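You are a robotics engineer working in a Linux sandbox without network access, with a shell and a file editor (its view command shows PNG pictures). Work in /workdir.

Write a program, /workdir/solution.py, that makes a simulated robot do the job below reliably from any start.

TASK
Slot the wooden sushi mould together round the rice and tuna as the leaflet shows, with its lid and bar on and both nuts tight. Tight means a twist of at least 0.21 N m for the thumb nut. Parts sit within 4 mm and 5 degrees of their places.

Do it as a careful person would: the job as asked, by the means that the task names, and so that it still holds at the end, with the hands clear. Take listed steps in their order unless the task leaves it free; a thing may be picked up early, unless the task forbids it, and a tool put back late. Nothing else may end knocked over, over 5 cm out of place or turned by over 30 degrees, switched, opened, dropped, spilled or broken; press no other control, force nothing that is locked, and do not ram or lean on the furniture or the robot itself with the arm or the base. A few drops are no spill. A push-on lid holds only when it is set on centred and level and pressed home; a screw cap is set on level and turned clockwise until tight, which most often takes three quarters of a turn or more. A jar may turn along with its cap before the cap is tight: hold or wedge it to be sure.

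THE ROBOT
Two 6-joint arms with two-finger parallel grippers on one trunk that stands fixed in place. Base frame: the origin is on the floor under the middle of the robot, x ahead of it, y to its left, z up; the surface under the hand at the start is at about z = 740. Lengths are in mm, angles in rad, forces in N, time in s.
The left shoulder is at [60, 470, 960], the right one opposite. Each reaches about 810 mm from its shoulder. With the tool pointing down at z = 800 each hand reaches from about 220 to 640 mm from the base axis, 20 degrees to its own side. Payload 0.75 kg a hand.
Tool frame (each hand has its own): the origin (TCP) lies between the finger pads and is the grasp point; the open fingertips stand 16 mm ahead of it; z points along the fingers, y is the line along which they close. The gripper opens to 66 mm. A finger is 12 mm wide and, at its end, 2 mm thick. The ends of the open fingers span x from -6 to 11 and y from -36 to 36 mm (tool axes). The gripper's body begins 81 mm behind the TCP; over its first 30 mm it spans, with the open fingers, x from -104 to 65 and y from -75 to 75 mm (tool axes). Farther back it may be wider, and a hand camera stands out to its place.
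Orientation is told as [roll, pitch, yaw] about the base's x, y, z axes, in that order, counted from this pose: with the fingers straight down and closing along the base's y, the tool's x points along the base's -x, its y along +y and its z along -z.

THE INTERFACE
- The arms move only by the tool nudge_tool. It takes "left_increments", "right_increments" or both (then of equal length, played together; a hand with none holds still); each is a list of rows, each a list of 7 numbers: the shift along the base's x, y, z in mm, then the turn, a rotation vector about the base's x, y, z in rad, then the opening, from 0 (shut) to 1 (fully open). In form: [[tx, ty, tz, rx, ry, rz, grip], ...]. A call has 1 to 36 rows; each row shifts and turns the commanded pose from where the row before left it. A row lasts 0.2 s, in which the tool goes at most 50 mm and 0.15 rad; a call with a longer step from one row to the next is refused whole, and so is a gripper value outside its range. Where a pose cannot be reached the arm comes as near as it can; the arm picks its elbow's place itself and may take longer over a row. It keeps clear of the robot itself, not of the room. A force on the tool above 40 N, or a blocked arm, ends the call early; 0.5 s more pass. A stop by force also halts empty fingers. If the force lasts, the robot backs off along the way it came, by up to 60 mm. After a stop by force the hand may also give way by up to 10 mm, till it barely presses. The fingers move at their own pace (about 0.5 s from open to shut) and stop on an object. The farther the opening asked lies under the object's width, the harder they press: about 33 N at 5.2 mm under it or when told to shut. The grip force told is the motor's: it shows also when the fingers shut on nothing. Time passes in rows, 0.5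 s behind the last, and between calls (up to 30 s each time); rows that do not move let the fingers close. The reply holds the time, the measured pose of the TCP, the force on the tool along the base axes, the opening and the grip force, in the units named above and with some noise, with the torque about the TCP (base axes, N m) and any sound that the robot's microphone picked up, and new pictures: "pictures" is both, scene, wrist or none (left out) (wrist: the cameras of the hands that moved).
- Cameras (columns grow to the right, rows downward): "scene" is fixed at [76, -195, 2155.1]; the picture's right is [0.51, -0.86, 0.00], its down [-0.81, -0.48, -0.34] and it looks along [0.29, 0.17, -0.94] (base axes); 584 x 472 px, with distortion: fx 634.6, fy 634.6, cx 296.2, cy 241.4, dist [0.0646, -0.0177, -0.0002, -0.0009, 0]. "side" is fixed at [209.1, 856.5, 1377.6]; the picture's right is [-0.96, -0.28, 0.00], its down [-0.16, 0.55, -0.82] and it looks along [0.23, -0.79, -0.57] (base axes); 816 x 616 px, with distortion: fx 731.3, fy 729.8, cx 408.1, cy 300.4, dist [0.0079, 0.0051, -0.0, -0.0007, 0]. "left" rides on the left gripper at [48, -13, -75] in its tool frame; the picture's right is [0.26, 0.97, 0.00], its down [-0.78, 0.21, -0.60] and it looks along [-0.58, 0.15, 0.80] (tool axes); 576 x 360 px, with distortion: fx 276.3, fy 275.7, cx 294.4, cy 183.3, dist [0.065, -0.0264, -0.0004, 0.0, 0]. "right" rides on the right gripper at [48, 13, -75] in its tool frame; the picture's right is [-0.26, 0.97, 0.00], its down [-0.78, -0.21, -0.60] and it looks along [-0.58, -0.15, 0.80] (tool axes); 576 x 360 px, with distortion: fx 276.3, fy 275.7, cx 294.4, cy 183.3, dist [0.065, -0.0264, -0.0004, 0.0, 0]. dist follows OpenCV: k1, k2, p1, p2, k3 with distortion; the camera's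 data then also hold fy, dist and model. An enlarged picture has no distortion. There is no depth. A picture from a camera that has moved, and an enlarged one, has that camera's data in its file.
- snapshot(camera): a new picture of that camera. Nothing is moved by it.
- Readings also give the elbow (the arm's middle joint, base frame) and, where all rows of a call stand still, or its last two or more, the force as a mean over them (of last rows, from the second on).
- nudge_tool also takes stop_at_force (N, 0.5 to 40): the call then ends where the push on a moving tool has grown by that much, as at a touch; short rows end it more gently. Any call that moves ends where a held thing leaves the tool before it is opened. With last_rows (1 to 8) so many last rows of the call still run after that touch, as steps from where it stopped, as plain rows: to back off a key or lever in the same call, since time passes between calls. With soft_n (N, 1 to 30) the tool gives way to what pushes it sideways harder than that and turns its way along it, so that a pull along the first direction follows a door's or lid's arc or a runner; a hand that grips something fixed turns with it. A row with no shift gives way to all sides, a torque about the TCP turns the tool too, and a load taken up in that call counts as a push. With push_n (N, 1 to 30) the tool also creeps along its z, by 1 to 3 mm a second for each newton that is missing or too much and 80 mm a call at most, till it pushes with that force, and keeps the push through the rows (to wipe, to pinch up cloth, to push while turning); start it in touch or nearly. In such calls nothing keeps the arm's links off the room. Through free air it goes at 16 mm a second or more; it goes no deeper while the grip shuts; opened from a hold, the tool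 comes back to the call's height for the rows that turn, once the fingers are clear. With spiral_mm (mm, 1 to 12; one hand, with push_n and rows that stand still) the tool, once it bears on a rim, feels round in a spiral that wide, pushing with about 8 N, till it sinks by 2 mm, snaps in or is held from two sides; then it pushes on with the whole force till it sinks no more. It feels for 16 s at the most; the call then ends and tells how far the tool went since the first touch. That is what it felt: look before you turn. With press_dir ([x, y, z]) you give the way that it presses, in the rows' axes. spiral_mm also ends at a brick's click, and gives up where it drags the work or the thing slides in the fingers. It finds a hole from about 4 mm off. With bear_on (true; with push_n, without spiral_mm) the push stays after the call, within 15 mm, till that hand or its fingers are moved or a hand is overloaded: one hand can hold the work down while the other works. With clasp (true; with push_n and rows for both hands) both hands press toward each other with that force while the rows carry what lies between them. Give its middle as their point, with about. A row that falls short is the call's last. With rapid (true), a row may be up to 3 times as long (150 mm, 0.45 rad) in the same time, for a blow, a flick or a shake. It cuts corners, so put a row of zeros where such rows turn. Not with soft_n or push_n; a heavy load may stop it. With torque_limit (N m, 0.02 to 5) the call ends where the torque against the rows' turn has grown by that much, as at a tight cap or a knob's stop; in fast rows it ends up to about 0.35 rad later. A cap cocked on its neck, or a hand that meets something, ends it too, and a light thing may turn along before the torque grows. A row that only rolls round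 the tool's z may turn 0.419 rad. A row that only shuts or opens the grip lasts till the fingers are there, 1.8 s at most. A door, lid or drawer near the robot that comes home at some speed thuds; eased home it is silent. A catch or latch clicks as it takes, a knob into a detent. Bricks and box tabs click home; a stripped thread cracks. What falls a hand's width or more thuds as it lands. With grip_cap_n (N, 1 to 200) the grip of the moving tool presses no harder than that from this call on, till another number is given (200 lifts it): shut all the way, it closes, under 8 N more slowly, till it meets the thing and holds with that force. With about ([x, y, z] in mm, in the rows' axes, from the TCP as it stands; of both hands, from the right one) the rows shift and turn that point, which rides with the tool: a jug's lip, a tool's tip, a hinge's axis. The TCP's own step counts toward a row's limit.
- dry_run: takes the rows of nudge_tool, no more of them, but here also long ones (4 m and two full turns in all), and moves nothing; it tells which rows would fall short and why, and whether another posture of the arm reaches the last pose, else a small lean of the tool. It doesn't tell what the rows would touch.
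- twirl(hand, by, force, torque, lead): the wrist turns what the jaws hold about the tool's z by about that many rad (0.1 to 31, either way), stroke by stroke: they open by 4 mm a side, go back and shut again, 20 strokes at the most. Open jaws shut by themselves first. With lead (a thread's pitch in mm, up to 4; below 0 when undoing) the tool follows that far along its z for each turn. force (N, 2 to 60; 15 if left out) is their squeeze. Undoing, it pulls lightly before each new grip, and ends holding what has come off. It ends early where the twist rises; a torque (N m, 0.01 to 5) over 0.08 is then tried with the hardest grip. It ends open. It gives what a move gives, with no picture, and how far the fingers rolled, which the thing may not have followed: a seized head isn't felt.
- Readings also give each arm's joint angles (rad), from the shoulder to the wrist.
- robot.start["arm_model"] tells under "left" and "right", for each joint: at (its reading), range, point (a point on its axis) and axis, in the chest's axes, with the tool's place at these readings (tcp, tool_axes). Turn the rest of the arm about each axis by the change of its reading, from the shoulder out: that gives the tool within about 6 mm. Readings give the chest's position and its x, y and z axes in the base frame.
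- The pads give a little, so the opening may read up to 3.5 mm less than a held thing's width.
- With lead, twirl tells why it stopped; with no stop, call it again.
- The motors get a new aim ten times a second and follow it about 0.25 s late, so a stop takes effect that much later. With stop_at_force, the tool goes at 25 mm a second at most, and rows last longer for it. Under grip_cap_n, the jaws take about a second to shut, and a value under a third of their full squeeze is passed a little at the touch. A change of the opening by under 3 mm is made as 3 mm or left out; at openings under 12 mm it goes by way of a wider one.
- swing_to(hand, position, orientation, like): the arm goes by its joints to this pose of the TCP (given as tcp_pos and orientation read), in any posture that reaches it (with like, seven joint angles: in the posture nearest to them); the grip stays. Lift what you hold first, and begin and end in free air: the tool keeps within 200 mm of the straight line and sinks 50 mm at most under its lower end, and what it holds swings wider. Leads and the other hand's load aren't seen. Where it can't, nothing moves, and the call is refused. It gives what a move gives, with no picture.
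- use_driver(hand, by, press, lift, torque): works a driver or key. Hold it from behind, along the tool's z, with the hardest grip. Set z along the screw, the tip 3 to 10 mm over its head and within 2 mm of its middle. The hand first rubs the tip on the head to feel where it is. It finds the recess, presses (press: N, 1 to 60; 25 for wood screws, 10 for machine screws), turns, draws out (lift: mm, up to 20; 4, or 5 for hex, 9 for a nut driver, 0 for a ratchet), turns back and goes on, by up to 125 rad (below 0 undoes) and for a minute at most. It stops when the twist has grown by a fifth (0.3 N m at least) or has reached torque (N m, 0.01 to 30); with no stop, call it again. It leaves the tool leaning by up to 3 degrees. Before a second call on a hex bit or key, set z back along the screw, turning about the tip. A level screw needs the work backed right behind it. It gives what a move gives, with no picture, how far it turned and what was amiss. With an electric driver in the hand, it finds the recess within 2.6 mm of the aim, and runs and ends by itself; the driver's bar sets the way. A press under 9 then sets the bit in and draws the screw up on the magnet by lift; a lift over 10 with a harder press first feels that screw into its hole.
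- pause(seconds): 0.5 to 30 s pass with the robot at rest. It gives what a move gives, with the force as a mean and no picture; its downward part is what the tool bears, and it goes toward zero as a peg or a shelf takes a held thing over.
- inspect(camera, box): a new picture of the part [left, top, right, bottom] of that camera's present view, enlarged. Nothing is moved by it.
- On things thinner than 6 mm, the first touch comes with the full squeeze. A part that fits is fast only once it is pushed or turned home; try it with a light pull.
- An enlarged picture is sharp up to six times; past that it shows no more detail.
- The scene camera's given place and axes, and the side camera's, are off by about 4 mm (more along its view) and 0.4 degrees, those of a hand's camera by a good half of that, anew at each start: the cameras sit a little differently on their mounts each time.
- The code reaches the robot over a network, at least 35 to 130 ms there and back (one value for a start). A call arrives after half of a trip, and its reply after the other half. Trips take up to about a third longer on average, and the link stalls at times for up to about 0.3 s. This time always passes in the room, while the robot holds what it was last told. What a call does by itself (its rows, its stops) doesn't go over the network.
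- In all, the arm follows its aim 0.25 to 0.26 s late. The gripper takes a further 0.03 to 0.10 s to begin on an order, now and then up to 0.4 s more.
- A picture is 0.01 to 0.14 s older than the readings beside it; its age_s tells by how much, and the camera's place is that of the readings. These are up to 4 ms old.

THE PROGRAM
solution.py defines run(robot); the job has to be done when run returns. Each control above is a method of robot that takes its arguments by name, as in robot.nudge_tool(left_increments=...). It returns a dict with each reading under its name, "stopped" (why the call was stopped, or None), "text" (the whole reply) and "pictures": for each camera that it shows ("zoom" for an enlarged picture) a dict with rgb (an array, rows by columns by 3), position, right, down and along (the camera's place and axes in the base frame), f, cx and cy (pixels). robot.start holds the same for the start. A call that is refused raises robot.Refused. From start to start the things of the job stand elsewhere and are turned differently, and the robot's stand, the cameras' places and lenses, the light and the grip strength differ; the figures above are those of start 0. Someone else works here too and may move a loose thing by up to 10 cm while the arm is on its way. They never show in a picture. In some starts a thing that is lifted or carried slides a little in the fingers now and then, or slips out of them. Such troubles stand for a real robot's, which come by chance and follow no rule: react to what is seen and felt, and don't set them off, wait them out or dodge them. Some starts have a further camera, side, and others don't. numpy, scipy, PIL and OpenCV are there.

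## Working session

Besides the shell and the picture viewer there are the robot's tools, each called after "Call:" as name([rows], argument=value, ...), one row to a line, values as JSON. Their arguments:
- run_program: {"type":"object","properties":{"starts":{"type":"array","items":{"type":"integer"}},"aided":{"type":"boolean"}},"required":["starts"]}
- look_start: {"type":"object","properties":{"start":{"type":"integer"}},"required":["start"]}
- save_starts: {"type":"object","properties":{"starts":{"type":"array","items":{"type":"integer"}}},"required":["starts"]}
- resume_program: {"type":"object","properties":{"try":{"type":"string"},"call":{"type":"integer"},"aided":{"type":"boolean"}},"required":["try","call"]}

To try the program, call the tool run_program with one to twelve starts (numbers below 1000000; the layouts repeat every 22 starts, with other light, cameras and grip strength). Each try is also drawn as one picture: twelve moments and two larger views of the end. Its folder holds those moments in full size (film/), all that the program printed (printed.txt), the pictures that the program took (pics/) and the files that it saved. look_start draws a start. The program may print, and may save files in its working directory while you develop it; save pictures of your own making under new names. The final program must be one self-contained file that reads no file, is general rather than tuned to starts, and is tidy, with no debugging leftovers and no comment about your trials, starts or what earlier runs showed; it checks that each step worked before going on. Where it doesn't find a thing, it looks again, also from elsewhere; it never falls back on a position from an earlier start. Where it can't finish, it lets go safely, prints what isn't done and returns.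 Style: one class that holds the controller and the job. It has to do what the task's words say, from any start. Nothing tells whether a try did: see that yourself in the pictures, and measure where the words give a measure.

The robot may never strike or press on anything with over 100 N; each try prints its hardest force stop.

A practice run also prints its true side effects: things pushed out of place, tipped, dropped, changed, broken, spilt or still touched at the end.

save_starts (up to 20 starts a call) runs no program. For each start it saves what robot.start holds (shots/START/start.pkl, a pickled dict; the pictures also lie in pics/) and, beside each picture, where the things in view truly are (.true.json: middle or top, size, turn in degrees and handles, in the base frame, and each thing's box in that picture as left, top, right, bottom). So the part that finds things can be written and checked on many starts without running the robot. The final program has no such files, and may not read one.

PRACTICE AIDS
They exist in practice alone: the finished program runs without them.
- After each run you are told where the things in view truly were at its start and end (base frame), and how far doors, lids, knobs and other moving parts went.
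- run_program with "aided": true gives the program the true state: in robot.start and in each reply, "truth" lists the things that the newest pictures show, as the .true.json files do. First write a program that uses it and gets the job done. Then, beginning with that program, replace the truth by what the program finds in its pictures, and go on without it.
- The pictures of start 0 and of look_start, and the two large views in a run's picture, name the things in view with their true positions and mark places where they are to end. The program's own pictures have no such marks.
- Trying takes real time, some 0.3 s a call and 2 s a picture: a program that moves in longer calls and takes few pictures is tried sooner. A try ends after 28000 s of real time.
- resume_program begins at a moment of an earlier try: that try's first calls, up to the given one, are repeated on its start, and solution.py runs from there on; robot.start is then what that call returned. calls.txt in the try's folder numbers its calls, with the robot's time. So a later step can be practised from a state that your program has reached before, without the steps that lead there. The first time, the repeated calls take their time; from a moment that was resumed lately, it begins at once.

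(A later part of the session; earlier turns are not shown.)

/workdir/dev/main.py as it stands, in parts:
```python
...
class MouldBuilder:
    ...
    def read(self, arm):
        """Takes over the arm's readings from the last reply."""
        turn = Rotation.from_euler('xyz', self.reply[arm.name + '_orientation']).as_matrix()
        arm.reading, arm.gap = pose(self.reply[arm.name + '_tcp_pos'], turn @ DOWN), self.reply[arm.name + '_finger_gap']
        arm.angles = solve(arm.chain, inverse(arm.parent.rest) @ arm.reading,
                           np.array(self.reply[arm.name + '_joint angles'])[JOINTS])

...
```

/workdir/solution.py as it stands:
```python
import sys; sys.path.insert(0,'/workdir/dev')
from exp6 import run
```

```bash
cd /workdir; cat dev/src/g_job.py; cat dev/tools.py dev/exp5.py dev/exp6.py dev/build.py dev/strip.py dev/ed.py
```

```text
    # -------------------------------------------------------------- the nuts

    def round_nut(self, arm, nut, roll, rise=0.0):
        """The hand's pose round a nut on its stud, with the wrist rolled so far clockwise from its middle."""
        hand = self.where(self.base) @ pinch(nut.seat.step.goal[:3, 3] + Z * (FINGERTIP[2] + 0.5 + rise), 0, 0)
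        return hand @ pose(turn=Z * (roll - self.clockwise(arm)[5] * self.aim(arm, hand)[5]))

    def clockwise(self, arm):
        """The change of the joints that rolls the hand clockwise by one rad."""
        return np.eye(6)[5] * np.sign(forward(arm.chain, arm.angles)[1][5, 5])

    def roll(self, arm, by, **options):
        path = arm.target + np.outer(np.linspace(0, by, int(abs(by) / 0.135) + 2)[1:], self.clockwise(arm))
        return self.follow(arm, list(path), 0, **options)

    def grip_nut(self, arm, nut, roll, squeeze):
        """Centres the fingers on the nut, so that they do not push the mould, and shuts them."""
        for attempt in range(6):
            hand = self.round_nut(arm, nut, roll)
            miss = np.abs((self.where(arm) - hand)[:3, 3])
            self.log('  centre', miss)
            if (miss < np.array([0.7, 0.7, 1.5]) * (1 + attempt / 4)).all():
                break
            self.glide(arm, hand, 15 * Z, learn=0.008)
        self.set_grip(arm, 0, squeeze)
        if not 26 < arm.gap < 32:
            raise Setback('the fingers do not hold the nut')

    def twist(self, arm):
        return abs(np.dot(self.reply[arm.name + '_moment'], arm.reading[:3, 2]))

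    def bears_twist(self, arm):
        """Twists the gripped nut on in small steps; True as soon as it stands a tight nut's twist."""
        for _ in range(14):
            self.follow(arm, [arm.target + 0.014 * self.clockwise(arm)] * 3, 0)
            twists = [self.twist(arm)]
            while np.mean(twists) > TIGHT and len(twists) < 3:
                self.take(self.robot.pause(seconds=0.5))
                twists.append(self.twist(arm))
            self.log('    twist', np.round(twists, 2).tolist(), round(arm.angles[5], 3))
            if np.mean(twists) > TIGHT:
                return True
        return False

    def screw_tight(self, nut):
        """Turns a nut down in strokes until it resists, and then tries its twist with the hardest grip."""
        arm = min(self.arms, key=lambda each: self.strain(each, self.round_nut(each, nut, 0), 100))
        gap, resists = HOLDS['nut'].width + OPENING, 0
        self.watch(self.other(arm))
        self.set_grip(arm, gap)
        self.travel(arm, self.round_nut(arm, nut, -STROKE, 35))
        self.look(arm.camera)
        for stroke in range(16):
            if resists:
                self.grip_nut(arm, nut, 0.2 * resists - STROKE, 200)
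                if self.bears_twist(arm):
                    break
                resists -= 1
                self.set_grip(arm, gap)
                self.roll(arm, -0.4)
                continue
            self.grip_nut(arm, nut, -STROKE, 22)
            resists = 0 if self.roll(arm, 2 * STROKE, torque_limit=0.15) else 3
            self.log('STROKE', stroke, resists, round(arm.angles[5], 2), arm.gap, self.twist(arm), self.reply[arm.name + '_contact_force'])
            self.set_grip(arm, gap)
            if resists:
                self.go(arm, lifted(self.where(arm), 40))
                self.travel(arm, self.round_nut(arm, nut, 0.2 * resists - STROKE, 35))
                self.jolt()
                self.check_base(arm)
                self.look(arm.camera)
            else:
                self.roll(arm, -2 * STROKE)
        else:
            # Upside down, a nut drops over the thread and spins on the bar.
            self.place(nut, self.base, level(nut.model, nut.seat.step.goal[:3, 3] - THREAD * Z, 0, 2), spread(0.5, 0.5))
            nut.seat = None
            raise Setback('the nut does not get tight')
        self.set_grip(arm, gap)
        self.withdraw(arm)
        nut.seat.goal = lifted(nut.seat.step.goal, -THREAD)
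        self.place(nut, self.base, lifted(nut.seat.goal, THREAD / 3), spread((0.3, 0.3, THREAD / 2), 0.3))
        self.jolt()
        self.check_base(arm)
        found = self.inspect_work(arm, nut)
        self.log('TIGHT', found, self.relation(self.base, nut)[0][:3, 3])

    # -------------------------------------------------------------- taking stock

    def tour(self, arm, stops):
        """Looks at the table through the hand's camera, from so many places."""
        places = [(450, 0, 2.2), (520, 300, 2.9), (380, 280, 1.0), (300, 0, 1.6), (600, 120, 2.6), (620, 450, 3.1),
                  (450, 480, 3.1), (280, 400, 2.4), (270, 180, 1.2)]
        for x, y, azimuth in places[stops]:
            self.stand_by(arm, self.view_pose(arm, np.array([x, y * arm.side, TABLE + 20]), arm.side * azimuth, 1.0, 360))
            yield
        self.park(arm)

    def survey(self):
        """Checks where the parts are with the arms out of the way, and searches for those that are not."""
        self.park_both()
        top = [part for part in map(self.occupant, SEATS) if part and part.done][-1:]
        for part in [part for part in self.parts if part is not self.board and (not part.done or part in top)]:
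            if part.parent not in self.lost and not self.sight(
                    self.scene, part, SETTLED if part.seat else NUDGED, self.corners([part], 60)):
                self.lose(part)
        for _ in range(2):
            if self.lost:
                self.search_all(self.scene, np.array([[x, y, TABLE] for x in (190, 740) for y in (-600, 600)]))
        if self.board in self.lost:
            raise Setback('the board is not to be seen')

    def calibrate(self):
        """Learns each arm's errors from how the parts look through its camera."""
        for arm in self.arms:
            self.find_fingertips(arm, self.photograph(arm.camera))
            for _ in self.tour(arm, slice(3)):
                self.look(arm.camera)
            self.log(arm.name, self.state[arm.bias] * 57.3, 'doubt', np.sqrt(np.diag(self.doubt)[arm.bias]) * 57.3)
        self.clips = [(part.model, self.where(part)) for part in self.parts if 'wall' in part.name]
        self.calibrated = True

    def find_all(self):
        """Sees to it that the place of every part is known, looking from elsewhere if need be."""
        self.survey()
        if not self.calibrated:
            self.calibrate()
        for arm in self.arms:
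            for _ in self.tour(arm, slice(None)) if self.lost else ():
                self.search_all(arm.camera)
                if not self.lost:
                    break

    def look_closely(self, part):
        """Finds a part anew from near by, which tells on which side it lies."""
        middle = apply(self.where(part), part.model.middle)
        arm = min(self.arms, key=lambda each: norm(middle - each.shoulder))
        self.watch(self.other(arm))
        self.stand_by(arm, self.view_pose(arm, middle, heading(arm.shoulder - middle), 1.0, 230 + part.model.size[0] / 2))
        self.lose(part)
        self.search_all(arm.camera)
        if part in self.lost:
            raise Setback(f'the {part.name} is not where it was')

    def free_hands(self):
        """Puts down what a hand holds, notes what has slipped from it, and lifts the hands clear."""
        for arm in self.arms:
            part = arm.held
            if part and self.holding(arm):
                self.go(arm, lifted(self.where(arm), 30), pace=4)
                self.put_aside(arm, self.next_seat())
            elif part:
                arm.held, part.model, part.failures = None, MODELS[part.name], 1
                if part.seat and np.abs(self.astray(part, part.seat)[:, :2]).max() < 15:
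                    self.place(part, self.base, part.seat.goal, SETTLED / 4)
                else:
                    self.lose(part)
        for arm in self.arms:
            if self.where(arm)[2, 3] < TABLE + 180:
                self.set_grip(arm, min(arm.gap + RELEASE, FULL_GAP))
                self.withdraw(arm)

    # -------------------------------------------------------------- the job

    def occupant(self, seat):
        return next((part for part in self.parts if part.seat and part.seat.step is seat), None)

    def next_seat(self):
        return next((seat for seat in SEATS if not (self.occupant(seat) and self.occupant(seat).done)), None)

    def install(self, seat):
        """Takes the nearest part that suits the seat into it, or to where it can be taken better."""
        place = (self.where(self.base) @ seat.goal)[:3, 3]
        loose = [part for part in self.parts if part.name == seat.kind and not part.seat]
        if not loose:
            raise Setback(f'the {seat.kind} is not to be found')
        part = min(loose, key=lambda each: norm(self.where(each)[:3, 3] - place) + 300 * each.failures)
        if part.failures or lie(self.where(part)):
            self.look_closely(part)
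        plan = self.plan(part, seat)
        part.failures += 1
        if not plan:
            self.shove(part)
            return
        arm, grasp = plan
        self.watch(self.other(arm))
        self.pick(arm, part, grasp)
        part.failures = 0
        self.deliver(self.hand_over(arm, seat) if grasp.quarters else arm, seat)

    def finish(self, part, tries):
        """Makes a part that is in its seat fast; one that sits badly counts as loose again."""
        if part.name == 'nut':
            self.screw_tight(part)
        elif part.name == 'bar':
            self.press_home(part)
        elif 'wall' in part.name:
            for wall in [part, *(each for each in self.parts if 'wall' in each.name and each.done)]:
                self.press_home(wall)
        miss = np.abs(self.astray(part, part.seat)).max(0)
        part.done = miss[:2].max() < part.seat.slack + min(0.2 * tries, 1) and miss[2] < 3.5
        self.log('FINISH', part.name, part.done, miss)
        if not part.done and part.name != 'nut' and (miss[:2].max() > part.seat.slack + 2 or part.name in ('rice', 'tuna', 'lid')):
            part.seat = None

    def assemble(self):
        """Goes through the steps that are left."""
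        if self.base in self.lost:
            raise Setback('the base is not to be found')
        for _ in range(4):
            if not any(part.seat for part in self.parts) and not self.base_is_ready():
                self.slide_base()
        self.mark('ready')
        while seat := self.next_seat():
            self.tries[seat] += 1
            if self.tries[seat] > 2 * PATIENCE:
                raise Setback(f'the {seat.kind} will not sit right')
            if self.occupant(seat):
                self.finish(self.occupant(seat), self.tries[seat] - 2)
                self.mark(f'seat{SEATS.index(seat)}')
            else:
                self.install(seat)

    def mark(self, *a):
        pass

    def work(self):
        """Does the job; after a setback it frees its hands, takes stock and goes on."""
        for arm in self.arms:
            self.anchor(arm)
        setbacks = collections.Counter()
        while max(setbacks.values(), default=0) < PATIENCE:
            try:
                self.free_hands()
                self.find_all()
                self.assemble()
                break
            except (Setback, self.robot.Refused, ValueError) as setback:
                print(f'Setback: {setback}.')
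                self.log('SETBACK', setback)
                self.mark('setback%d' % sum(setbacks.values()))
                setbacks[self.next_seat()] += 1
        for _ in range(3):
            with contextlib.suppress(Setback, self.robot.Refused):
                self.free_hands()
                self.park_both()
                break
        left = SEATS[SEATS.index(self.next_seat()):] if self.next_seat() else []
        print(f'Not done: {", ".join(seat.kind for seat in left)}.' if left else 'The mould is together and both nuts are tight.')


def run(robot):
    MouldBuilder(robot).work()
import sys; sys.path.insert(0,'/workdir/dev')
from main import *
import main
from mont import mont
import pickle,time,os,io,traceback
np.set_printoptions(precision=1,suppress=True,linewidth=200)
KIND={'mould base':'base','rice bar':'rice','tuna slice':'tuna','long wall':'long wall','end wall':'end wall','mould lid':'lid','clamp bar':'bar','thumb nut':'nut','black cutting board':'board'}
def truepose(t):
    k=KIND[t['name']]; yaw=np.radians(t['yaw'])
    if k=='board' and np.sin(yaw)>0: yaw+=np.pi
    T=pose(t['centre'],[0,0,yaw])@pose(-MODELS[k].middle)
    if k=='board': T[2,3]=740
    return T
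def dots(im,px,cols,k):
    for u,c in zip((px+.5)*k-.5,cols):
        if abs(u).max()<1e4: cv2.circle(im,(int(u[0]*16),int(u[1]*16)),int(11*k),c,-1,cv2.LINE_AA,4)
def canvas(v,k=1.5): return cv2.resize(v.rgb[:,:,::-1],None,fx=k,fy=k,interpolation=cv2.INTER_CUBIC)
def drawfit(im,v,edges,fit,k=1.5):
    dots(im,np.concatenate([project(v,apply(f,e[:,:3])) for f,e in zip(fit.frames,edges)]),[(0,255,0) if f>.35 else (255,0,255) for f in fit.found],k)
def deg(x): x=np.array(x,float); x[...,3:]*=57.3; return x
SHARED={**{('m',k):v for k,v in MODELS.items()},**{('q',k):v for k,v in SQUEEZED.items()},**{('s',i):v for i,v in enumerate(SEATS)}}
class P(pickle.Pickler):
    ids={id(v):k for k,v in SHARED.items()}
    def persistent_id(self,o): return self.ids.get(id(o))
class U(pickle.Unpickler):
    def persistent_load(self,k): return SHARED[tuple(k)]
def load(f,robot=None,cls=None):
    d,extra=U(open(f,'rb')).load(); b=(cls or Logged).__new__(cls or Logged); d.pop('shifted',None); vars(b).update(d); b.robot=robot; b.im=None
    return b,extra
class Counting:
    def __init__(s,r): s.r=r; s.n=0; s.start=r.start; s.Refused=r.Refused
    def __getattr__(s,k):
        if k=='truth': return None
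        def f(**kw):
            s.n+=1; r=getattr(s.r,k)(**kw)
            if r.get('truth'): s.truth=r['truth']
            return r
        return f
class Logged(MouldBuilder):
    n=0; im=None; quiet=False
    def log(self,*a):
        if self.quiet: return
        with open('log.txt','a') as f: print(f"[{self.reply.get('time',0):.0f}]",*[round(x,2) if isinstance(x,float) else x for x in a],file=f)
    def save(self,f,extra=None):
        os.makedirs(os.path.dirname(f),exist_ok=True)
        d={k:v for k,v in vars(self).items() if k not in('robot','im')}; d['reply']={k:v for k,v in self.reply.items() if k!='pictures'}
        P(open(f,'wb')).dump((d,extra))
    def mark(self,name): self.flush(); self.save(f'state/{name}.pkl'); self.log('MARK',name,'call',self.robot.n)
    def flush(self):
        if self.im is not None:
            os.makedirs('fit',exist_ok=True); cv2.imwrite(f'fit/{self.n:03d}_{self.cam}.jpg',self.im); self.im=None; self.log('    pic',self.n,self.cam,*self.txt)
    def photograph(self,camera,points=None):
        self.flush(); v=super().photograph(camera,points); self.n+=1; self.im=canvas(v); self.cam=camera.name; self.txt=[]
        self.save(f'look/{self.n:03d}.pkl',(camera.name,{k:x for k,x in vars(v).items() if k!='image'})); return v
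    def note(self,view,camera,parts,frames,edges,fit):
        if self.im is None: return
        drawfit(self.im,view,edges,fit); self.txt+=[f'{p.name[:3]}{s*100:.0f}/{len(e)}' for p,s,e in zip(parts,fit.support,edges)]+['|']
    def look(self,*a,**k):
        r=super().look(*a,**k); self.flush(); return r
    def reconsider(self,view,camera,part,doubt):
        T=self.where(part); self.nshift=0; r=super().reconsider(view,camera,part,doubt)
        if self.nshift>1: self.log('  SHIFTED',camera.name,part.name,deg(offset(T,self.where(part))))
        return r
    def loosen(self,node,doubt): self.nshift=getattr(self,"nshift",0)+1; super().loosen(node,doubt)
    def sight(self,camera,part,*a,**k):
        r=super().sight(camera,part,*a,**k); self.txt+=[self.versus(part)]; self.flush(); return r
    def versus(self,part):
        T=getattr(self.robot,'truth',None) or []; B=[t for t in T if t['name']=='mould base']; c=apply(self.where(part),part.model.middle)
        P=sorted([t for t in T if KIND.get(t['name'])==part.name],key=lambda t:norm(c-t['centre']))
        if not P: return ''
        if B and part is not self.base: self.gauge=apply(self.where(self.base),self.base.model.middle)-B[0]['centre']
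        return f"ERR{c-P[0]['centre']-getattr(self,'gauge',0)} yaw {np.degrees(wrap(heading(self.where(part)[:,0])-np.radians(P[0]['yaw']),np.pi)):.1f} tilt {np.degrees(np.arccos(min(1,self.where(part)[2,2]))):.1f}/{P[0]['tilt']}"
    def take(self,reply):
        super().take(reply); t=reply['text']
        if reply['stopped'] or 'out of reach' in t: self.log('STOP',reply['stopped'],[l for l in t.split('\n') if 'out of reach' in l], [a.gap for a in self.arms], [(a.held.name,self.where(a.held)[:3,3]) for a in self.arms if a.held])
        for k in reply:
            if 'sound' in k or 'heard' in k: self.log('SOUND',reply[k])
    def kind(self,k): return [p for p in self.parts if p.name==k]
    def film(self,part,half=110):
        if not getattr(self,'side',None): return
        v=self.side; p=apply(inverse(v.frame),apply(self.where(part),part.model.middle)); u=project(v,p); h=half*v.f/p[2]
        box=np.clip([u[0]-h*1.32,u[1]-h,u[0]+h*1.32,u[1]+h],0,np.r_[v.size,v.size])
        try: im=self.robot.inspect(camera='side',box=[int(x) for x in box])['pictures']['zoom']['rgb']
        except Exception: return
        os.makedirs('side',exist_ok=True); cv2.imwrite(f"side/{self.reply['time']:04.0f}.jpg",im[:,:,::-1])
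def begin(robot):
    b=Logged(Counting(robot))
    if 'side' in robot.start['pictures']: b.side=make_view(robot.start['pictures']['side']); b.side.image=b.side.rgb=None
    return b
def lookview(extra):
    v=extra[1]; return make_view(dict(rgb=v['rgb'],right=v['frame'][:3,0],down=v['frame'][:3,1],along=v['frame'][:3,2],position=v['frame'][:3,3],f=v['f'],cx=v['centre'][0],cy=v['centre'][1]))
def why(b,arm,hand,gap,obstacles):
    q=b.aim(arm,hand); names={id(v):k for k,v in MODELS.items()}; names.update({id(DECK):'deck',id(DESK):'desk'})
    S=b.arm_solids(arm,q,fingers(round(gap),4.5))[:3]
    r=min((separation(m,o,inverse(f)@g)-4*(n!='fing'),n,names.get(id(o),'arm')) for n,(m,f) in zip(('fing','body','link'),S) for o,g in obstacles)
    return q.round(2).tolist(),round(r[0],1),r[1:]
from tools import *
def run(robot):
    b=begin(robot)
    try: b.work()
    except Exception: b.log(traceback.format_exc()); print(traceback.format_exc()[-200:])
    b.flush()
from tools import *
class Dropper(Logged):
    chance=0.4; left_steps=None; dropped=()
    def pick(self,arm,part,grasp):
        r=np.random.default_rng(); self.left_steps=None
        if self.next_seat() not in self.dropped and not part.failures>1 and r.random()<self.chance:
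            self.left_steps=int(r.integers(7,34)); self.dropped=(*self.dropped,self.next_seat())
        super().pick(arm,part,grasp)
    def follow(self,arm,path,learn=0.03,**o):
        if arm.held and self.left_steps is not None:
            if len(path)>self.left_steps:
                n=self.left_steps; self.left_steps=None
                if n: super().follow(arm,path[:n],0)
                self.log('DROP',arm.held.name,self.where(arm.held)[:3,3])
                self.set_grip(arm,arm.grasp.width+14); self.take(self.robot.pause(seconds=1)); self.set_grip(arm,0); self.lose_track(arm)
                if not self.holding(arm): raise Setback(f'the {arm.held.name} has slipped from the fingers')
                path=path[n:]
            else: self.left_steps-=len(path)
        return super().follow(arm,path,learn,**o)
def run(robot):
    b=begin(robot); b.__class__=Dropper
    try: b.work()
    except Exception: b.log(traceback.format_exc()); print(traceback.format_exc()[-200:])
    b.flush()
import glob,sys
open('/workdir/dev/main.py','w').write(''.join(open(f).read() for f in sorted(glob.glob('/workdir/dev/src/*.py'))))
import ast,sys
src=open('/workdir/dev/main.py').read(); lines=src.split('\n'); kill=set(); HOOKS=('log','note','film','mark')
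for n in ast.walk(ast.parse(src)):
    if isinstance(n,ast.Expr) and isinstance(n.value,ast.Call) and isinstance(n.value.func,ast.Attribute) and n.value.func.attr in HOOKS and getattr(n.value.func.value,'id','')=='self':
        kill|=set(range(n.lineno-1,n.end_lineno))
    if isinstance(n,ast.FunctionDef) and n.name in HOOKS: kill|=set(range(n.lineno-1,n.end_lineno+1))
out='\n'.join(l for i,l in enumerate(lines) if i not in kill); ast.parse(out)
open(sys.argv[1],'w').write(out); print(len(out.split('\n')),'lines')
def sub(f,a,b):
    f='/workdir/dev/'+f; s=open(f).read(); assert s.count(a)==1,(f,s.count(a),a); open(f,'w').write(s.replace(a,b))
def swap(f,start,end,new):
    f='/workdir/dev/'+f; s=open(f).read(); a=s.index(start); b=s.index(end,a+1) if end else len(s); open(f,'w').write(s[:a]+new+s[b:])
A='src/a_geometry.py';B='src/b_vision.py';C='src/c_models.py';D='src/d_estimate.py';M='src/e_motion.py';H='src/f_handle.py';J='src/g_job.py'
```

```bash
cd /workdir; cat dev/seg.sh; ls runs/030_start6; grep -n "SETBACK\|DROP\|STOP\|PLAN\|FINISH\|SHOVE\|LOST\|FOUND\|RELEASED" runs/030_start6/log.txt | cut -c1-220 | head -70
```

```text
#!/bin/bash
# seg.sh RUN t0 t1 [grep -v pattern]
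awk -v a=$2 -v b=$3 '{t=substr($1,2)+0} t>=a&&t<=b' /workdir/runs/$1/log.txt | grep -Ev "${4:-zzzz}" | sed -E -e 's/  +/ /g' -e 's/pic ([0-9]+) ([a-z]+) .*\| (.*)\| (.*)\| ERR/p\1 \2 \3\4 ERR/' -e 's/STOP time.*stopped/STOP/' | cut -c1-${5:-130}
calls.txt
film
film.png
fit
log.txt
look
pics
printed.txt
side
solution.py
state
6:[12] FOUND board scene [500.8 109.9 745.1] support 0.71 up [-0.0, 0.0, 1.0]
10:[12] FOUND base scene [388.3 137.3 814.5] support 0.65 up [0.0, 0.0, 1.0]
14:[12] FOUND bar scene [622.7  96.4 756.3] support 0.8 up [-0.0, -0.0, 1.0]
18:[12] FOUND rice scene [329.5 435.8 759.8] support 0.83 up [-0.09, 0.0, 1.0]
22:[12] FOUND lid scene [504.2 471.5 765.3] support 0.75 up [-0.0, 0.0, 1.0]
26:[12] FOUND long wall scene [ 389.1 -173.4  774.1] support 0.78 up [0.0, 0.0, 1.0]
30:[12] FOUND long wall scene [ 444.4 -171.8  774.2] support 0.78 up [0.0, 0.0, 1.0]
34:[12] FOUND end wall scene [ 503.7 -125.9  774.3] support 0.82 up [-0.0, -0.0, 1.0]
38:[12] FOUND end wall scene [ 558.2 -124.8  774.4] support 0.77 up [-0.01, -0.0, 1.0]
44:[12] FOUND tuna scene [382.9 309.6 754.4] support 0.63 up [-0.0, 0.0, 1.0]
48:[12] FOUND tuna scene [652.6 385.2 751.9] support 0.69 up [0.29, 0.01, 0.96]
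63:[12] FOUND nut scene [ 649.2 -143.   757.6] support 0.64 up [-0.0, -0.0, 1.0]
70:[12] FOUND nut scene [ 573.  -249.4  757.5] support 0.63 up [-0.0, 0.0, 1.0]
134:[150] PLAN rice left cost 0.8 direct [-1.4  0.  24.3] pitch 0.15 roll 0 lie 0
138:[165] LOST rice
144:[165] SETBACK the rice is not where it was
165:[180] FOUND rice scene [266.2 448.4 752. ] support 0.83 up [-0.0, -0.0, 1.0]
174:[196] LOST rice
179:[196] FOUND rice left [286.8 446.6 756.8] support 0.69 up [-0.06, 0.0, 1.0]
180:[196] PLAN rice left cost 4.1 direct [21.1  0.  28.6] pitch -0.15 roll -0.1 lie 0
195:[236] STOP stopped in row 8 (left hand): the force on the tool passed its limit at 40 N (the readings are from after the stop); the commanded pose is now the measured one [] [46.1, 65.7] [('rice', array([278.6, -19.9
196:[236] SETBACK the rice has met something over its place
203:[247] STOP stopped in row 13 (left hand): the held thing left the tool; the commanded pose is now the measured one [] [42.3, 65.7] [('rice', array([409.1,  95.2, 752.5]))]
204:[247] SETBACK the rice has met something over its place
235:[270]   RELEASED rice True [-1.9  2.1  1.4 -0.3  1.   1.5]
255:[287] PLAN rice left cost 0.1 direct [-1.4  0.  25.5] pitch -0.15 roll 0 lie 0
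301:[356]   RELEASED rice True [-3.9 -0.1 -3.9 -0.7 -3.1  0.5]
302:[356] FINISH rice False [5.5 0.9 8.4]
304:[356] PLAN rice right cost 0.0 direct [ 3.8  0.  24.7] pitch 0.0 roll 0 lie 0
309:[374] LOST rice
317:[374] SETBACK the rice is not where it was
337:[390] FOUND rice scene [272.6 -24.1 781. ] support 0.73 up [0.0, 0.0, 1.0]
346:[403] LOST rice
352:[403] FOUND rice right [271.8 -24.6 781.1] support 0.59 up [0.0, -0.0, 1.0]
353:[403] PLAN rice right cost 0.2 direct [-1.4  0.  25.5] pitch -0.15 roll 0 lie 0
368:[441] STOP stopped in row 2 (right hand): the held thing left the tool; the commanded pose is now the measured one [] [65.9, 46.8] [('rice', array([273. , -22.2, 805.1]))]
369:[441] SETBACK the right arm was stopped on its way
371:[443] LOST rice
```

```bash
cd /workdir; cat dev/v.py dev/track.py
```

```text
import sys; sys.path.insert(0,'/workdir/dev')
from tools import *
# v.py RUN cols width n1 n2 ... [c:l,t,r,b fractions]
run=sys.argv[1]; ims=[];L=[]; crop=None
for a in sys.argv[4:]:
    if a.startswith('c:'): crop=[float(x) for x in a[2:].split(',')]; continue
    if a.startswith('r'): b,e=load(f'/workdir/runs/{run}/look/{int(a[1:]):03d}.pkl'); im=cv2.resize(e[1]['rgb'][:,:,::-1],None,fx=1.5,fy=1.5,interpolation=cv2.INTER_CUBIC)
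    elif a.startswith('s'):
        import glob; f=min(glob.glob(f'/workdir/runs/{run}/side/*.jpg'),key=lambda f:abs(int(f[-8:-4])-int(a[1:]))); im=cv2.imread(f)
    else:
        import glob; im=cv2.imread(glob.glob(f'/workdir/runs/{run}/fit/{int(a):03d}_*')[0])
    if crop: h,w=im.shape[:2]; im=im[int(crop[1]*h):int(crop[3]*h),int(crop[0]*w):int(crop[2]*w)]
    ims.append(im); L.append(a)
mont(ims,int(sys.argv[2]),int(sys.argv[3]),labels=L)
import sys; sys.path.insert(0,'/workdir/dev')
from tools import *
import glob,re
# track.py RUN name : true place of a part in the base's frame over time
run,name=sys.argv[1:3]; last=None
marks=[(float(m[1]),m[2]) for m in re.finditer(r'\[(\d+)\] +(RELEASED \w+|PRESSED \w+)',open(f'/workdir/runs/{run}/log.txt').read())]
for f in sorted(glob.glob(f'/workdir/runs/{run}/look/*.pkl')):
    b,e=load(f); T=b.reply.get('truth') or []
    B=[t for t in T if t['name']=='mould base']
    if not B: continue
    F=inverse(pose(B[0]['centre'],Z*np.radians(B[0]['yaw'])))
    P=sorted([apply(F,t['centre']) for t in T if KIND.get(t['name'])==name and norm(apply(F,t['centre'])[:2])<140],key=lambda p:p[0])
    if not P: continue
    c=np.concatenate(P)
    if last is None or len(c)!=len(last) or np.abs(c-last).max()>1.1:
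        print(f[-7:-4],round(b.reply['time']),c,[m for t,m in marks if t<=b.reply['time']+.6][-1:]); last=c
```

```bash
cd /workdir; bash dev/seg.sh 030_start6 160 360 "trial|candid" 200 | head -150
```

```text
[165] p36 left ric43/100 ric30/100  ERR[69.4 -9.4 9.2] yaw -0.7 tilt 6.2/0
[165] LOST rice
[165] pic 37 left boa44/85 lid60/125 | lid59/125 |
[165] SETBACK the rice is not where it was
[165] pic 38 left
[165] MARK setback0 call 98
[170] travel right [ 70. -190. 1010.] room 26 rise 0
[176] travel left [ 70. 190. 1010.] room 26 rise 0
[180] p39 scene bas65/544 bas63/544  ERR[ 0. 0.2 -0.3] yaw -0.0 tilt 0.2/0
[180] p40 scene bar82/201 bar80/201  ERR[ 0.5 -1.1 2.1] yaw -0.1 tilt 0.2/0
[180] p41 scene lid72/199 lid69/199  ERR[ 1.2 -0.2 1.6] yaw -0.1 tilt 0.6/0
[180] p42 scene lon82/197 lon80/197  ERR[ 0.2 -0.9 1.1] yaw 0.1 tilt 0.2/0
[180] p43 scene lon76/184 lon78/184  ERR[ 0.3 -0.7 1.2] yaw 0.1 tilt 0.4/0
[180] p44 scene end86/126 end85/126  ERR[ 0.3 -0.6 1.9] yaw 0.2 tilt 0.4/0
[180] p45 scene end79/130 end83/130  ERR[ 0.3 -1.4 2.1] yaw 0.2 tilt 0.8/0
[180] p46 scene tun76/103 tun73/103  ERR[ 1.1 -0.6 2.5] yaw -0.3 tilt 0.2/0
[180] p47 scene tun76/98 tun74/98  ERR[ 1.5 -0.9 1.5] yaw -0.3 tilt 16.1/16
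[180] p48 scene nut71/101 nut70/101  ERR[ 0.7 -1.5 1.8] yaw -0.8 tilt 0.5/0
[180] p49 scene nut69/104 nut66/104  ERR[-0.2 -1.2 1.8] yaw -70.8 tilt 0.5/0
[180] pic 50 scene boa76/287 bas64/340 bar77/102 lid68/60 lon67/90 lon64/91 end70/46 end79/47 tun75/35 tun72/31 nut75/29 nut78/30 |
[180] pic 51 scene ric43/139 |
[180] FOUND rice scene [266.2 448.4 752. ] support 0.83 up [-0.0, -0.0, 1.0]
[180] ready? -16.23 [ 128.8 -232.1 -1.7] [ -0.1 0.4 179.9]
[180] ready? -16.23 [ 128.8 -232.1 -1.7] [ -0.1 0.4 179.9]
[180] ready? -16.23 [ 128.8 -232.1 -1.7] [ -0.1 0.4 179.9]
[180] ready? -16.23 [ 128.8 -232.1 -1.7] [ -0.1 0.4 179.9]
[180] pic 52 scene ric83/137 |
[180] MARK ready call 117
[180] travel right [ 413.2 -231.4 983. ] room 26 rise 0
[191] travel left [159.5 462.4 942.4] room 26 rise 0
[196] LOST rice
[196] pic 53 left boa62/95 bar77/37 lid66/80 tun75/33 tun78/24 |
[196] FOUND rice left [286.8 446.6 756.8] support 0.69 up [-0.06, 0.0, 1.0]
[196] PLAN rice left cost 4.1 direct [21.1 0. 28.6] pitch -0.15 roll -0.1 lie 0
[199] travel left [306.7 443.3 864.4] room 26 rise 0
[206] pic 54 left ric61/102 | ric69/98 |
[206] p55 left ric68/77 ric67/77  ERR[21.9 -2.2 6.5] yaw 0.3 tilt 3.2/0
[212] p56 left ric61/93 ric61/93  ERR[21.7 -2.2 6.6] yaw 0.3 tilt 3.0/0
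[215] p57 left ric51/98 ric53/98  ERR[21.7 -2.2 6.5] yaw 0.3 tilt 3.0/0
[215] close_in [-0.5 0.4 -0.1]
[220] p58 left ric56/99 ric54/99  ERR[17.5 -5. 18.4] yaw 3.6 tilt 6.6/19
[220] hold [np.True_] 45.4 [ -19.5 -0. -27.4 -13.3 0. -179.5]
[220] pic 59 left boa83/20 ric52/99 |
[220] travel left [274.7 -3.4 828.8] room 26 rise 120
[234] p60 right bas71/479 bas69/479  ERR[-0.2 -0. 0.4] yaw 0.1 tilt 0.2/0
[234] p61 left ric41/96 ric49/96  ERR[ 2. -33.7 -19.1] yaw -0.8 tilt 0.4/57
[234] p62 right ric43/49 ric41/49  ERR[ 2. -33.7 -19.2] yaw -0.8 tilt 0.4/57
[234] hold [np.False_, np.False_] 46.1 [-19. 0.1 -28.7 18. 0.3 178.9]
[236] STOP stopped in row 8 (left hand): the force on the tool passed its limit at 40 N (the readings are from after the stop); the commanded pose is now the measured one [] [46.1, 65.7] [('rice', arr
[236] SETBACK the rice has met something over its place
[236] MARK setback1 call 140
[239] spot [404.6 83.9 748.8] 1.81
[239] travel left [404.1 102.9 815.5] room 22 rise 0
[243] p63 left ric43/96 ric46/96  ERR[ 2.6 -28.4 -21.2] yaw 0.1 tilt 0.7/52
[243] p64 right ric52/23 ric46/23  ERR[ 3.4 -27.8 -20.5] yaw 1.1 tilt 0.6/52
[243] hold [np.False_, np.True_] 45.6 [ -17.3 0.3 -28.3 -16.7 -0.7 -178.5]
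[247] STOP stopped in row 13 (left hand): the held thing left the tool; the commanded pose is now the measured one [] [42.3, 65.7] [('rice', array([409.1, 95.2, 752.5]))]
[247] SETBACK the rice has met something over its place
[247] MARK setback2 call 146
[249] spot [404.8 83.9 748.8] 0.34
[249] travel left [404. 101.2 815.1] room 26 rise 0
[251] p65 left ric51/79 ric48/79  ERR[ 2.3 -14.3 -34.3] yaw -2.0 tilt 0.6/34
[251] p66 right ric32/19 ric26/19  ERR[ 2.3 -14.3 -34.4] yaw -2.0 tilt 0.6/34
[251] hold [np.True_, np.False_] 41.9 [ -17.3 0.3 -28.3 -16.7 -0.7 -178.5]
[254] p67 left ric47/78 ric49/78  ERR[ 2.1 -14. -35.4] yaw -1.8 tilt 0.9/32
[254] p68 right ric38/44 ric32/44  ERR[ 2.1 -14. -35.4] yaw -1.8 tilt 0.9/32
[254] hold [np.True_, np.False_] 42.0 [ -17.1 0.3 -28.2 -16.6 -0.6 -178.5]
[254] align 0 [6.4 2.7 6.9] [6.8 2.8 7.2]
[258] p69 left ric54/78 ric54/78  ERR[ 1.9 -14. -35. ] yaw -1.7 tilt 0.6/31
[258] p70 right ric48/44 ric24/44  ERR[ 1.9 -14.9 -35. ] yaw -1.7 tilt 0.6/32
[258] hold [np.True_, np.False_] 41.7 [ -17. 0.3 -28.2 -16.5 -0.6 -178.5]
[258] align 1 [0.7 2. 5. ] [0.9 2.3 5.3]
[262] p71 left ric51/78 ric54/78  ERR[ 2.2 -13.6 -36.2] yaw -1.6 tilt 0.4/31
[262] p72 right ric48/44 ric34/44  ERR[ 2.2 -13.5 -35.2] yaw -1.6 tilt 0.4/31
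[262] hold [np.True_, np.False_] 41.7 [ -17. 0.3 -28.2 -16.5 -0.6 -178.5]
[262] align 2 [0.3 1. 2.6] [0.3 1. 2.3]
[264] lower 4 [ 1.5 -0.8 0.1] [1.6 1.2 0.5] [1.3, -0.4, 2.4]
[265] lower 0 [ 1.1 -0.9 1.5] [1.2 1.2 1.6] [-1.5, 2.7, 4.3]
[265] p73 left ric49/78 ric48/78  ERR[ 2.7 -14.9 -36. ] yaw -2.0 tilt 0.2/31
[265] p74 right ric46/39 ric28/39  ERR[ 2.7 -14.9 -35. ] yaw -2.0 tilt 0.2/31
[265] hold [np.True_, np.False_] 41.7 [ -17. 0.3 -28.2 -16.5 -0.6 -178.5]
[265] down [ 1.2 -1.2 1.5] [1.3 1.6 1.7] bottom 0
[265] excess -21.59
[265] excess -21.59
[265] excess -21.59
[270] p75 right ric45/43 ric37/43  ERR[ 3.7 -30.8 2. ] yaw -3.0 tilt 0.2/0
[270] SHIFTED left rice [-0.9 0.9 -0.2 -0.1 0.9 1.7]
[270] p76 left ric42/86 ric59/86  ERR[ 2.7 -31.5 1.8] yaw -1.3 tilt 1.0/0
[270] RELEASED rice True [-1.9 2.1 1.4 -0.3 1. 1.5]
[275] travel left [ 70. 190. 1010.] room 26 rise 0
[280] travel right [ 70. -190. 1010.] room 26 rise 0
[287] p77 scene bas65/544 bas63/544  ERR[-0.1 -0.1 -0. ] yaw 0.1 tilt 0.1/0
[287] p78 scene bar78/202 bar83/202  ERR[ 0.7 -0.9 0.9] yaw 0.1 tilt 0.2/0
[287] p79 scene ric62/92 ric56/92  ERR[ 2.3 -30. 2.2] yaw -0.4 tilt 1.3/0
[287] p80 scene lid78/162 lid75/162  ERR[0.9 0. 0.7] yaw -0.1 tilt 0.4/0
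[287] p81 scene lon81/197 lon79/197  ERR[ 0.4 -0. 0.1] yaw 0.2 tilt 0.1/0
[287] p82 scene lon78/184 lon79/184  ERR[ 0.6 -0.9 0. ] yaw 0.2 tilt 0.3/0
[287] p83 scene end85/127 end81/127  ERR[ 0.7 -0.5 0.8] yaw 0.1 tilt 0.3/0
[287] p84 scene end83/130 end80/130  ERR[ 0.7 -0.4 0.7] yaw 0.2 tilt 0.8/0
[287] p85 scene tun69/103 tun73/103  ERR[1. 0.6 1.5] yaw -0.3 tilt 0.3/0
[287] p86 scene tun72/98 tun73/98  ERR[ 1.6 -0.4 0. ] yaw -0.2 tilt 16.1/16
[287] p87 scene nut70/101 nut66/101  ERR[ 1.2 -0.4 0.3] yaw -0.8 tilt 0.8/0
[287] p88 scene nut70/104 nut64/104  ERR[ 0.4 -1.3 0.2] yaw -70.8 tilt 0.9/0
[287] ready? -16.55 [ 128.6 -232.3 -0.4] [ -0.1 0.3 179.9]
[287] ready? -16.55 [ 128.6 -232.3 -0.4] [ -0.1 0.3 179.9]
[287] ready? -16.55 [ 128.6 -232.3 -0.4] [ -0.1 0.3 179.9]
[287] ready? -16.55 [ 128.6 -232.3 -0.4] [ -0.1 0.3 179.9]
[287] MARK ready call 187
[287] PLAN rice left cost 0.1 direct [-1.4 0. 25.5] pitch -0.15 roll 0 lie 0
[287] travel right [ 411.4 -231.8 985.1] room 26 rise 0
[297] travel left [400.3 82.2 867.2] room 26 rise 0
[303] p89 left ric53/69 ric49/69  ERR[ 2.2 -29.8 2.1] yaw -0.3 tilt 1.3/0
[309] p90 left ric59/85 ric55/85  ERR[ 2.3 -29.8 1.9] yaw -0.3 tilt 1.3/0
[312] p91 left ric64/91 ric63/91  ERR[ 2.3 -29.8 1.7] yaw -0.3 tilt 1.4/0
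[312] close_in [-0.4 -0.4 -0.3]
[318] SHIFTED left rice [-2.4 0. -0.1 -0.1 4.1 -0. ]
[318] p92 left ric48/90 ric71/90  ERR[ 2.4 -31.3 4.3] yaw -0.6 tilt 5.0/6
[318] hold [True] 44.7 [ -0.1 -0.1 -22.1 7.1 0.2 179.8]
[318] pic 93 left boa79/46 bas51/53 ric71/94 lon78/53 lon67/80 end67/77 |
[318] travel left [273.5 -22.7 824.8] room 20 rise 30
[323] p94 right bas70/474 bas70/474  ERR[-0. 0. -0.] yaw 0.1 tilt 0.2/0
[323] p95 left ric34/94 ric34/94  ERR[ -0.2 -32.6 18.4] yaw 1.5 tilt 0.1/18
[323] p96 right ric34/44 ric35/44  ERR[ -0.2 -32.6 18.4] yaw 0.5 tilt 0.1/18
[323] hold [np.False_, np.False_] 45.2 [ -0.1 -0.1 -22.5 -7. -0.4 -179.8]
[326] SHIFTED left rice [ 2.2 0.1 -3.6 0.1 -3.3 -0.1]
[326] p97 left ric37/94 ric71/94  ERR[ 0.9 -34.9 3.7] yaw -0.6 tilt 3.0/0
[326] p98 right ric64/53 ric50/53  ERR[ 1.4 -42.3 1.3] yaw -0.3 tilt 5.6/0
[326] hold [True, np.True_] 45.4 [ -7.6 -0. -27.9 -16.2 -1. -179.1]
[326] align 0 [0.7 1.8 3.5] [ 8.1 2.3 10.6]
[341] SHIFTED left rice [ 2.6 0.1 -3.2 0. -3.1 -0.1]
[341] p99 left ric46/92 ric73/92  ERR[ 0.3 -34.1 1.6] yaw 0.2 tilt 2.9/0
[341] p100 right ric68/59 ric58/59  ERR[ 0.7 -36.7 -0.3] yaw 0.4 tilt 3.4/0
[341] hold [True, np.True_] 45.2 [ -9.6 -0. -32.4 -21.7 -1.6 -178.4]
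[341] align 4 [0.2 2.1 1.2] [1.7 2.3 9.1]
[346] p101 left ric57/89 ric69/89  ERR[ 0.5 -35.3 1.7] yaw 1.0 tilt 0.4/1
[346] SHIFTED right rice [-2. 0.1 -2.5 0.1 -1.2 0.3]
[346] p102 right ric40/66 ric60/66  ERR[ 0.4 -37.7 -0.8] yaw 1.3 tilt 1.3/1
[346] hold [np.True_, True] 45.2 [ -12.4 -0.1 -34.6 -23.5 -1.5 -178. ]
[346] align 5 [0.4 0.5 2.5] [3. 0.8 6.6]
[350] p103 left ric65/85 ric65/85  ERR[ 0.6 -36.7 1.8] yaw 0.2 tilt 0.2/2
[350] p104 right ric54/69 ric41/69  ERR[ 0.6 -36.7 1.8] yaw 0.2 tilt 0.2/2
[350] hold [np.True_, np.False_] 45.2 [ -12.4 -0.1 -34.7 -23.5 -1.6 -178. ]
[350] align 6 [0.7 0.4 0.4] [0.7 0.5 0.4]
[351] lower 0 [-0.5 0.6 1. ] [0.5 0.7 1. ] [0.8, -1.2, 4.3]
[351] p105 left ric61/85 ric71/85  ERR[ 0.2 -36.6 1.1] yaw 0.2 tilt 0.2/1
[351] SHIFTED right rice [-1.4 -0. -5.9 -0.2 -4. -0.1]
[351] p106 right ric45/69 ric61/69  ERR[ 0.2 -38.9 -4.8] yaw 0.1 tilt 3.9/1
[351] hold [np.True_, True] 45.2 [ -16.6 -0.2 -39.5 -29.7 -1.7 -177.1]
[351] down [-2.8 0.7 -4.8] [ 3.8 0.8 10.2] bottom 0
[351] excess -46.26
```

View /workdir/runs/030_start6/film.png

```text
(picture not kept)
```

```bash
cd /workdir; for r in runs/02[7-9]_* runs/030_*; do python3 - "$r" <<'E'
import sys,re
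r=sys.argv[1]; L=open(r+'/log.txt').read().split('\n'); out=[]
for i,l in enumerate(L):
    if ('held thing left' in l or ('SETBACK' in l and ('slipped' in l or 'not in the fingers' in l))) and not any('DROP' in x or 'held thing left' in x for x in L[max(0,i-3):i]):
        p=[x for x in L[:i] if 'PLAN' in x][-1:] ; h=[x for x in L[:i] if 'close_in' in x][-1:]
        out.append('   '+re.sub(r'stopped in row.*measured one','',l)[:150]+' || '+(p[0][:40] if p else '')+' || '+(h[0][:6] if h else ''))
if out: print(r); print('\n'.join(out))
E
done
```

```text
runs/027_start2
   [460] SETBACK the tuna has slipped from the fingers || [410] PLAN tuna left cost 1.9 direct [-1 || [451] 
   [651] SETBACK the tuna has slipped from the fingers || [598] PLAN tuna left cost 1.9 direct [ 8 || [642] 
   [807] SETBACK the tuna has slipped from the fingers || [754] PLAN tuna left cost 1.9 direct [ 8 || [798] 
   [900] SETBACK the tuna has slipped from the fingers || [852] PLAN tuna left cost 1.9 direct [ 8 || [890] 
   [992] SETBACK the tuna has slipped from the fingers || [945] PLAN tuna left cost 1.9 direct [ 8 || [982] 
   [1088] SETBACK the tuna has slipped from the fingers || [1037] PLAN tuna left cost 1.9 direct [  || [1078]
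   [1179] SETBACK the tuna has slipped from the fingers || [1133] PLAN tuna left cost 1.9 direct [  || [1170]
   [1272] SETBACK the tuna has slipped from the fingers || [1225] PLAN tuna left cost 1.9 direct [  || [1262]
   [1364] SETBACK the tuna has slipped from the fingers || [1317] PLAN tuna left cost 1.9 direct [  || [1354]
   [1460] SETBACK the tuna has slipped from the fingers || [1409] PLAN tuna left cost 1.9 direct [  || [1450]
   [1591] SETBACK the tuna has slipped from the fingers || [1537] PLAN tuna left cost 1.9 direct [  || [1581]
runs/027_start9
   [104] STOP   ||  || [97]  
runs/028_start2
   [322] STOP  [] [26.2, 65.7] [('tuna', array([390.3, 117. , 824.4]))] || [294] PLAN tuna left cost 0.0 direct [ 3 || [313] 
runs/028_start3
   [318] STOP  [] [66.0, 0.0] [('long wall', array([ 390.3, -158.4,  782.5]))] || [288] PLAN long wall right cost 0.0 dire || [313] 
   [839] STOP  [] [0.0, 65.8] [('bar', array([277.2, -34.3, 885.9]))] || [734] PLAN bar left cost 2.6 direct [ 5. || [753] 
runs/028_start7
   [231] STOP  [] [19.7, 65.8] [('tuna', array([458.1, 203.5, 860.3]))] || [206] PLAN tuna left cost 0.0 direct [ 3 || [222] 
   [375] STOP  [] [66.0, 0.0] [('long wall', array([ 399. , -260.1,  780.7]))] || [349] PLAN long wall right cost 0.0 dire || [370] 
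runs/028_start9
   [110] STOP  [] [16.6, 0.0] [] ||  || [103] 
   [185] STOP  [] [16.8, 0.0] [] ||  || [178] 
   [282] STOP  [] [16.6, 0.0] [] ||  || [253] 
runs/029_start14
   [416] STOP  [] [65.9, 0.0] [('long wall', array([ 497.7, -156.8,  781.1]))] || [390] PLAN long wall right cost 0.1 dire || [410] 
   [1234] STOP  [] [65.9, 0.0] [('nut', array([ 497. , -101.2,  894.3]))] || [1210] PLAN nut right cost 6.4 DETOUR [- || [1225]
runs/029_start15
   [253] STOP  [] [24.9, 65.7] [('tuna', array([270.8,  26.2, 835. ]))] || [227] PLAN tuna left cost 0.0 direct [-3 || [242] 
   [343] STOP  [] [16.5, 65.7] [('tuna', array([495.9, 303.6, 826. ]))] || [318] PLAN tuna left cost 0.4 direct [-1 || [333] 
runs/029_start9
   [96] STOP  [] [10.8, 0.0] [] ||  || [88]  
   [474] STOP  [] [65.8, 0.0] [('long wall', array([315.2, -28.1, 810.8]))] || [437] PLAN long wall right cost 0.0 dire || [454] 
runs/030_start6
   [247] STOP  [] [42.3, 65.7] [('rice', array([409.1,  95.2, 752.5]))] || [196] PLAN rice left cost 4.1 direct [21 || [215] 
   [441] STOP  [] [65.9, 46.8] [('rice', array([273. , -22.2, 805.1]))] || [403] PLAN rice right cost 0.2 direct [- || [425] 
runs/030_start9
   [103] STOP  [] [16.6, 0.0] [] ||  || [96]  
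   [188] STOP  [] [16.6, 0.0] [] ||  || [179] 
   [272] STOP  [] [15.1, 0.0] [] ||  || [258] 
   [488] STOP  [] [22.8, 66.0] [('rice', array([372.4, 364.4, 891.4]))] || [464] PLAN rice left cost 0.5 direct [-3 || [479] 
```

```bash
cd /workdir; cp -r dev/src dev/src_v030; python dev/build.py; python dev/strip.py /workdir/solution.py
```

```text
1877 lines
```

Call:
run_program(starts=[32])

```text
start 32: the program ran to its end; ended at 1744 s after 932 calls; force stops 0; side effects: none; picture: runs/031_start32/film.png
truly, at the start (base frame, mm): mould base middle [359.0, 142.0, 815.0], turned -4.0 degrees; rice bar middle [478.0, 531.0, 759.0], turned -44.0 degrees; tuna slice middle [665.0, 392.0, 754.0], turned -55.0 degrees; tuna slice middle [347.0, 296.0, 753.0], turned -38.0 degrees; long wall middle [384.0, -164.0, 774.0], turned -91.0 degrees; long wall middle [439.0, -166.0, 774.0], turned -91.0 degrees; end wall middle [500.0, -122.0, 774.0], turned -91.0 degrees; end wall middle [555.0, -123.0, 774.0], turned -91.0 degrees; mould lid middle [585.0, 392.0, 765.0], turned -91.0 degrees; clamp bar middle [565.0, 112.0, 756.0], turned -91.0 degrees; thumb nut middle [605.0, -146.0, 757.0], turned 27.0 degrees; thumb nut middle [625.0, -199.0, 757.0], turned -157.0 degrees; black cutting board middle [505.0, 113.0, 748.0], turned -91.0 degrees
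truly, at the end (base frame, mm): mould base middle [274.0, -31.0, 806.0], turned 89.0 degrees; rice bar middle [275.0, -31.0, 780.0], turned 89.0 degrees; tuna slice middle [275.0, -69.0, 797.0], turned -91.0 degrees; tuna slice middle [276.0, 8.0, 797.0], turned -91.0 degrees; long wall middle [243.0, -30.0, 785.0], turned -91.0 degrees; long wall middle [305.0, -31.0, 785.0], turned -91.0 degrees; end wall middle [272.0, -117.0, 785.0], turned -1.0 degrees; end wall middle [276.0, 55.0, 785.0], turned 179.0 degrees; mould lid middle [273.0, -31.0, 819.0], turned -91.0 degrees; clamp bar middle [274.0, -31.0, 843.0], turned -91.0 degrees; thumb nut middle [272.0, -157.0, 858.0], turned 113.0 degrees; thumb nut middle [275.0, 95.0, 858.0], turned -69.0 degrees
Setback: the base is not to be found.
The mould is together and both nuts are tight.
```

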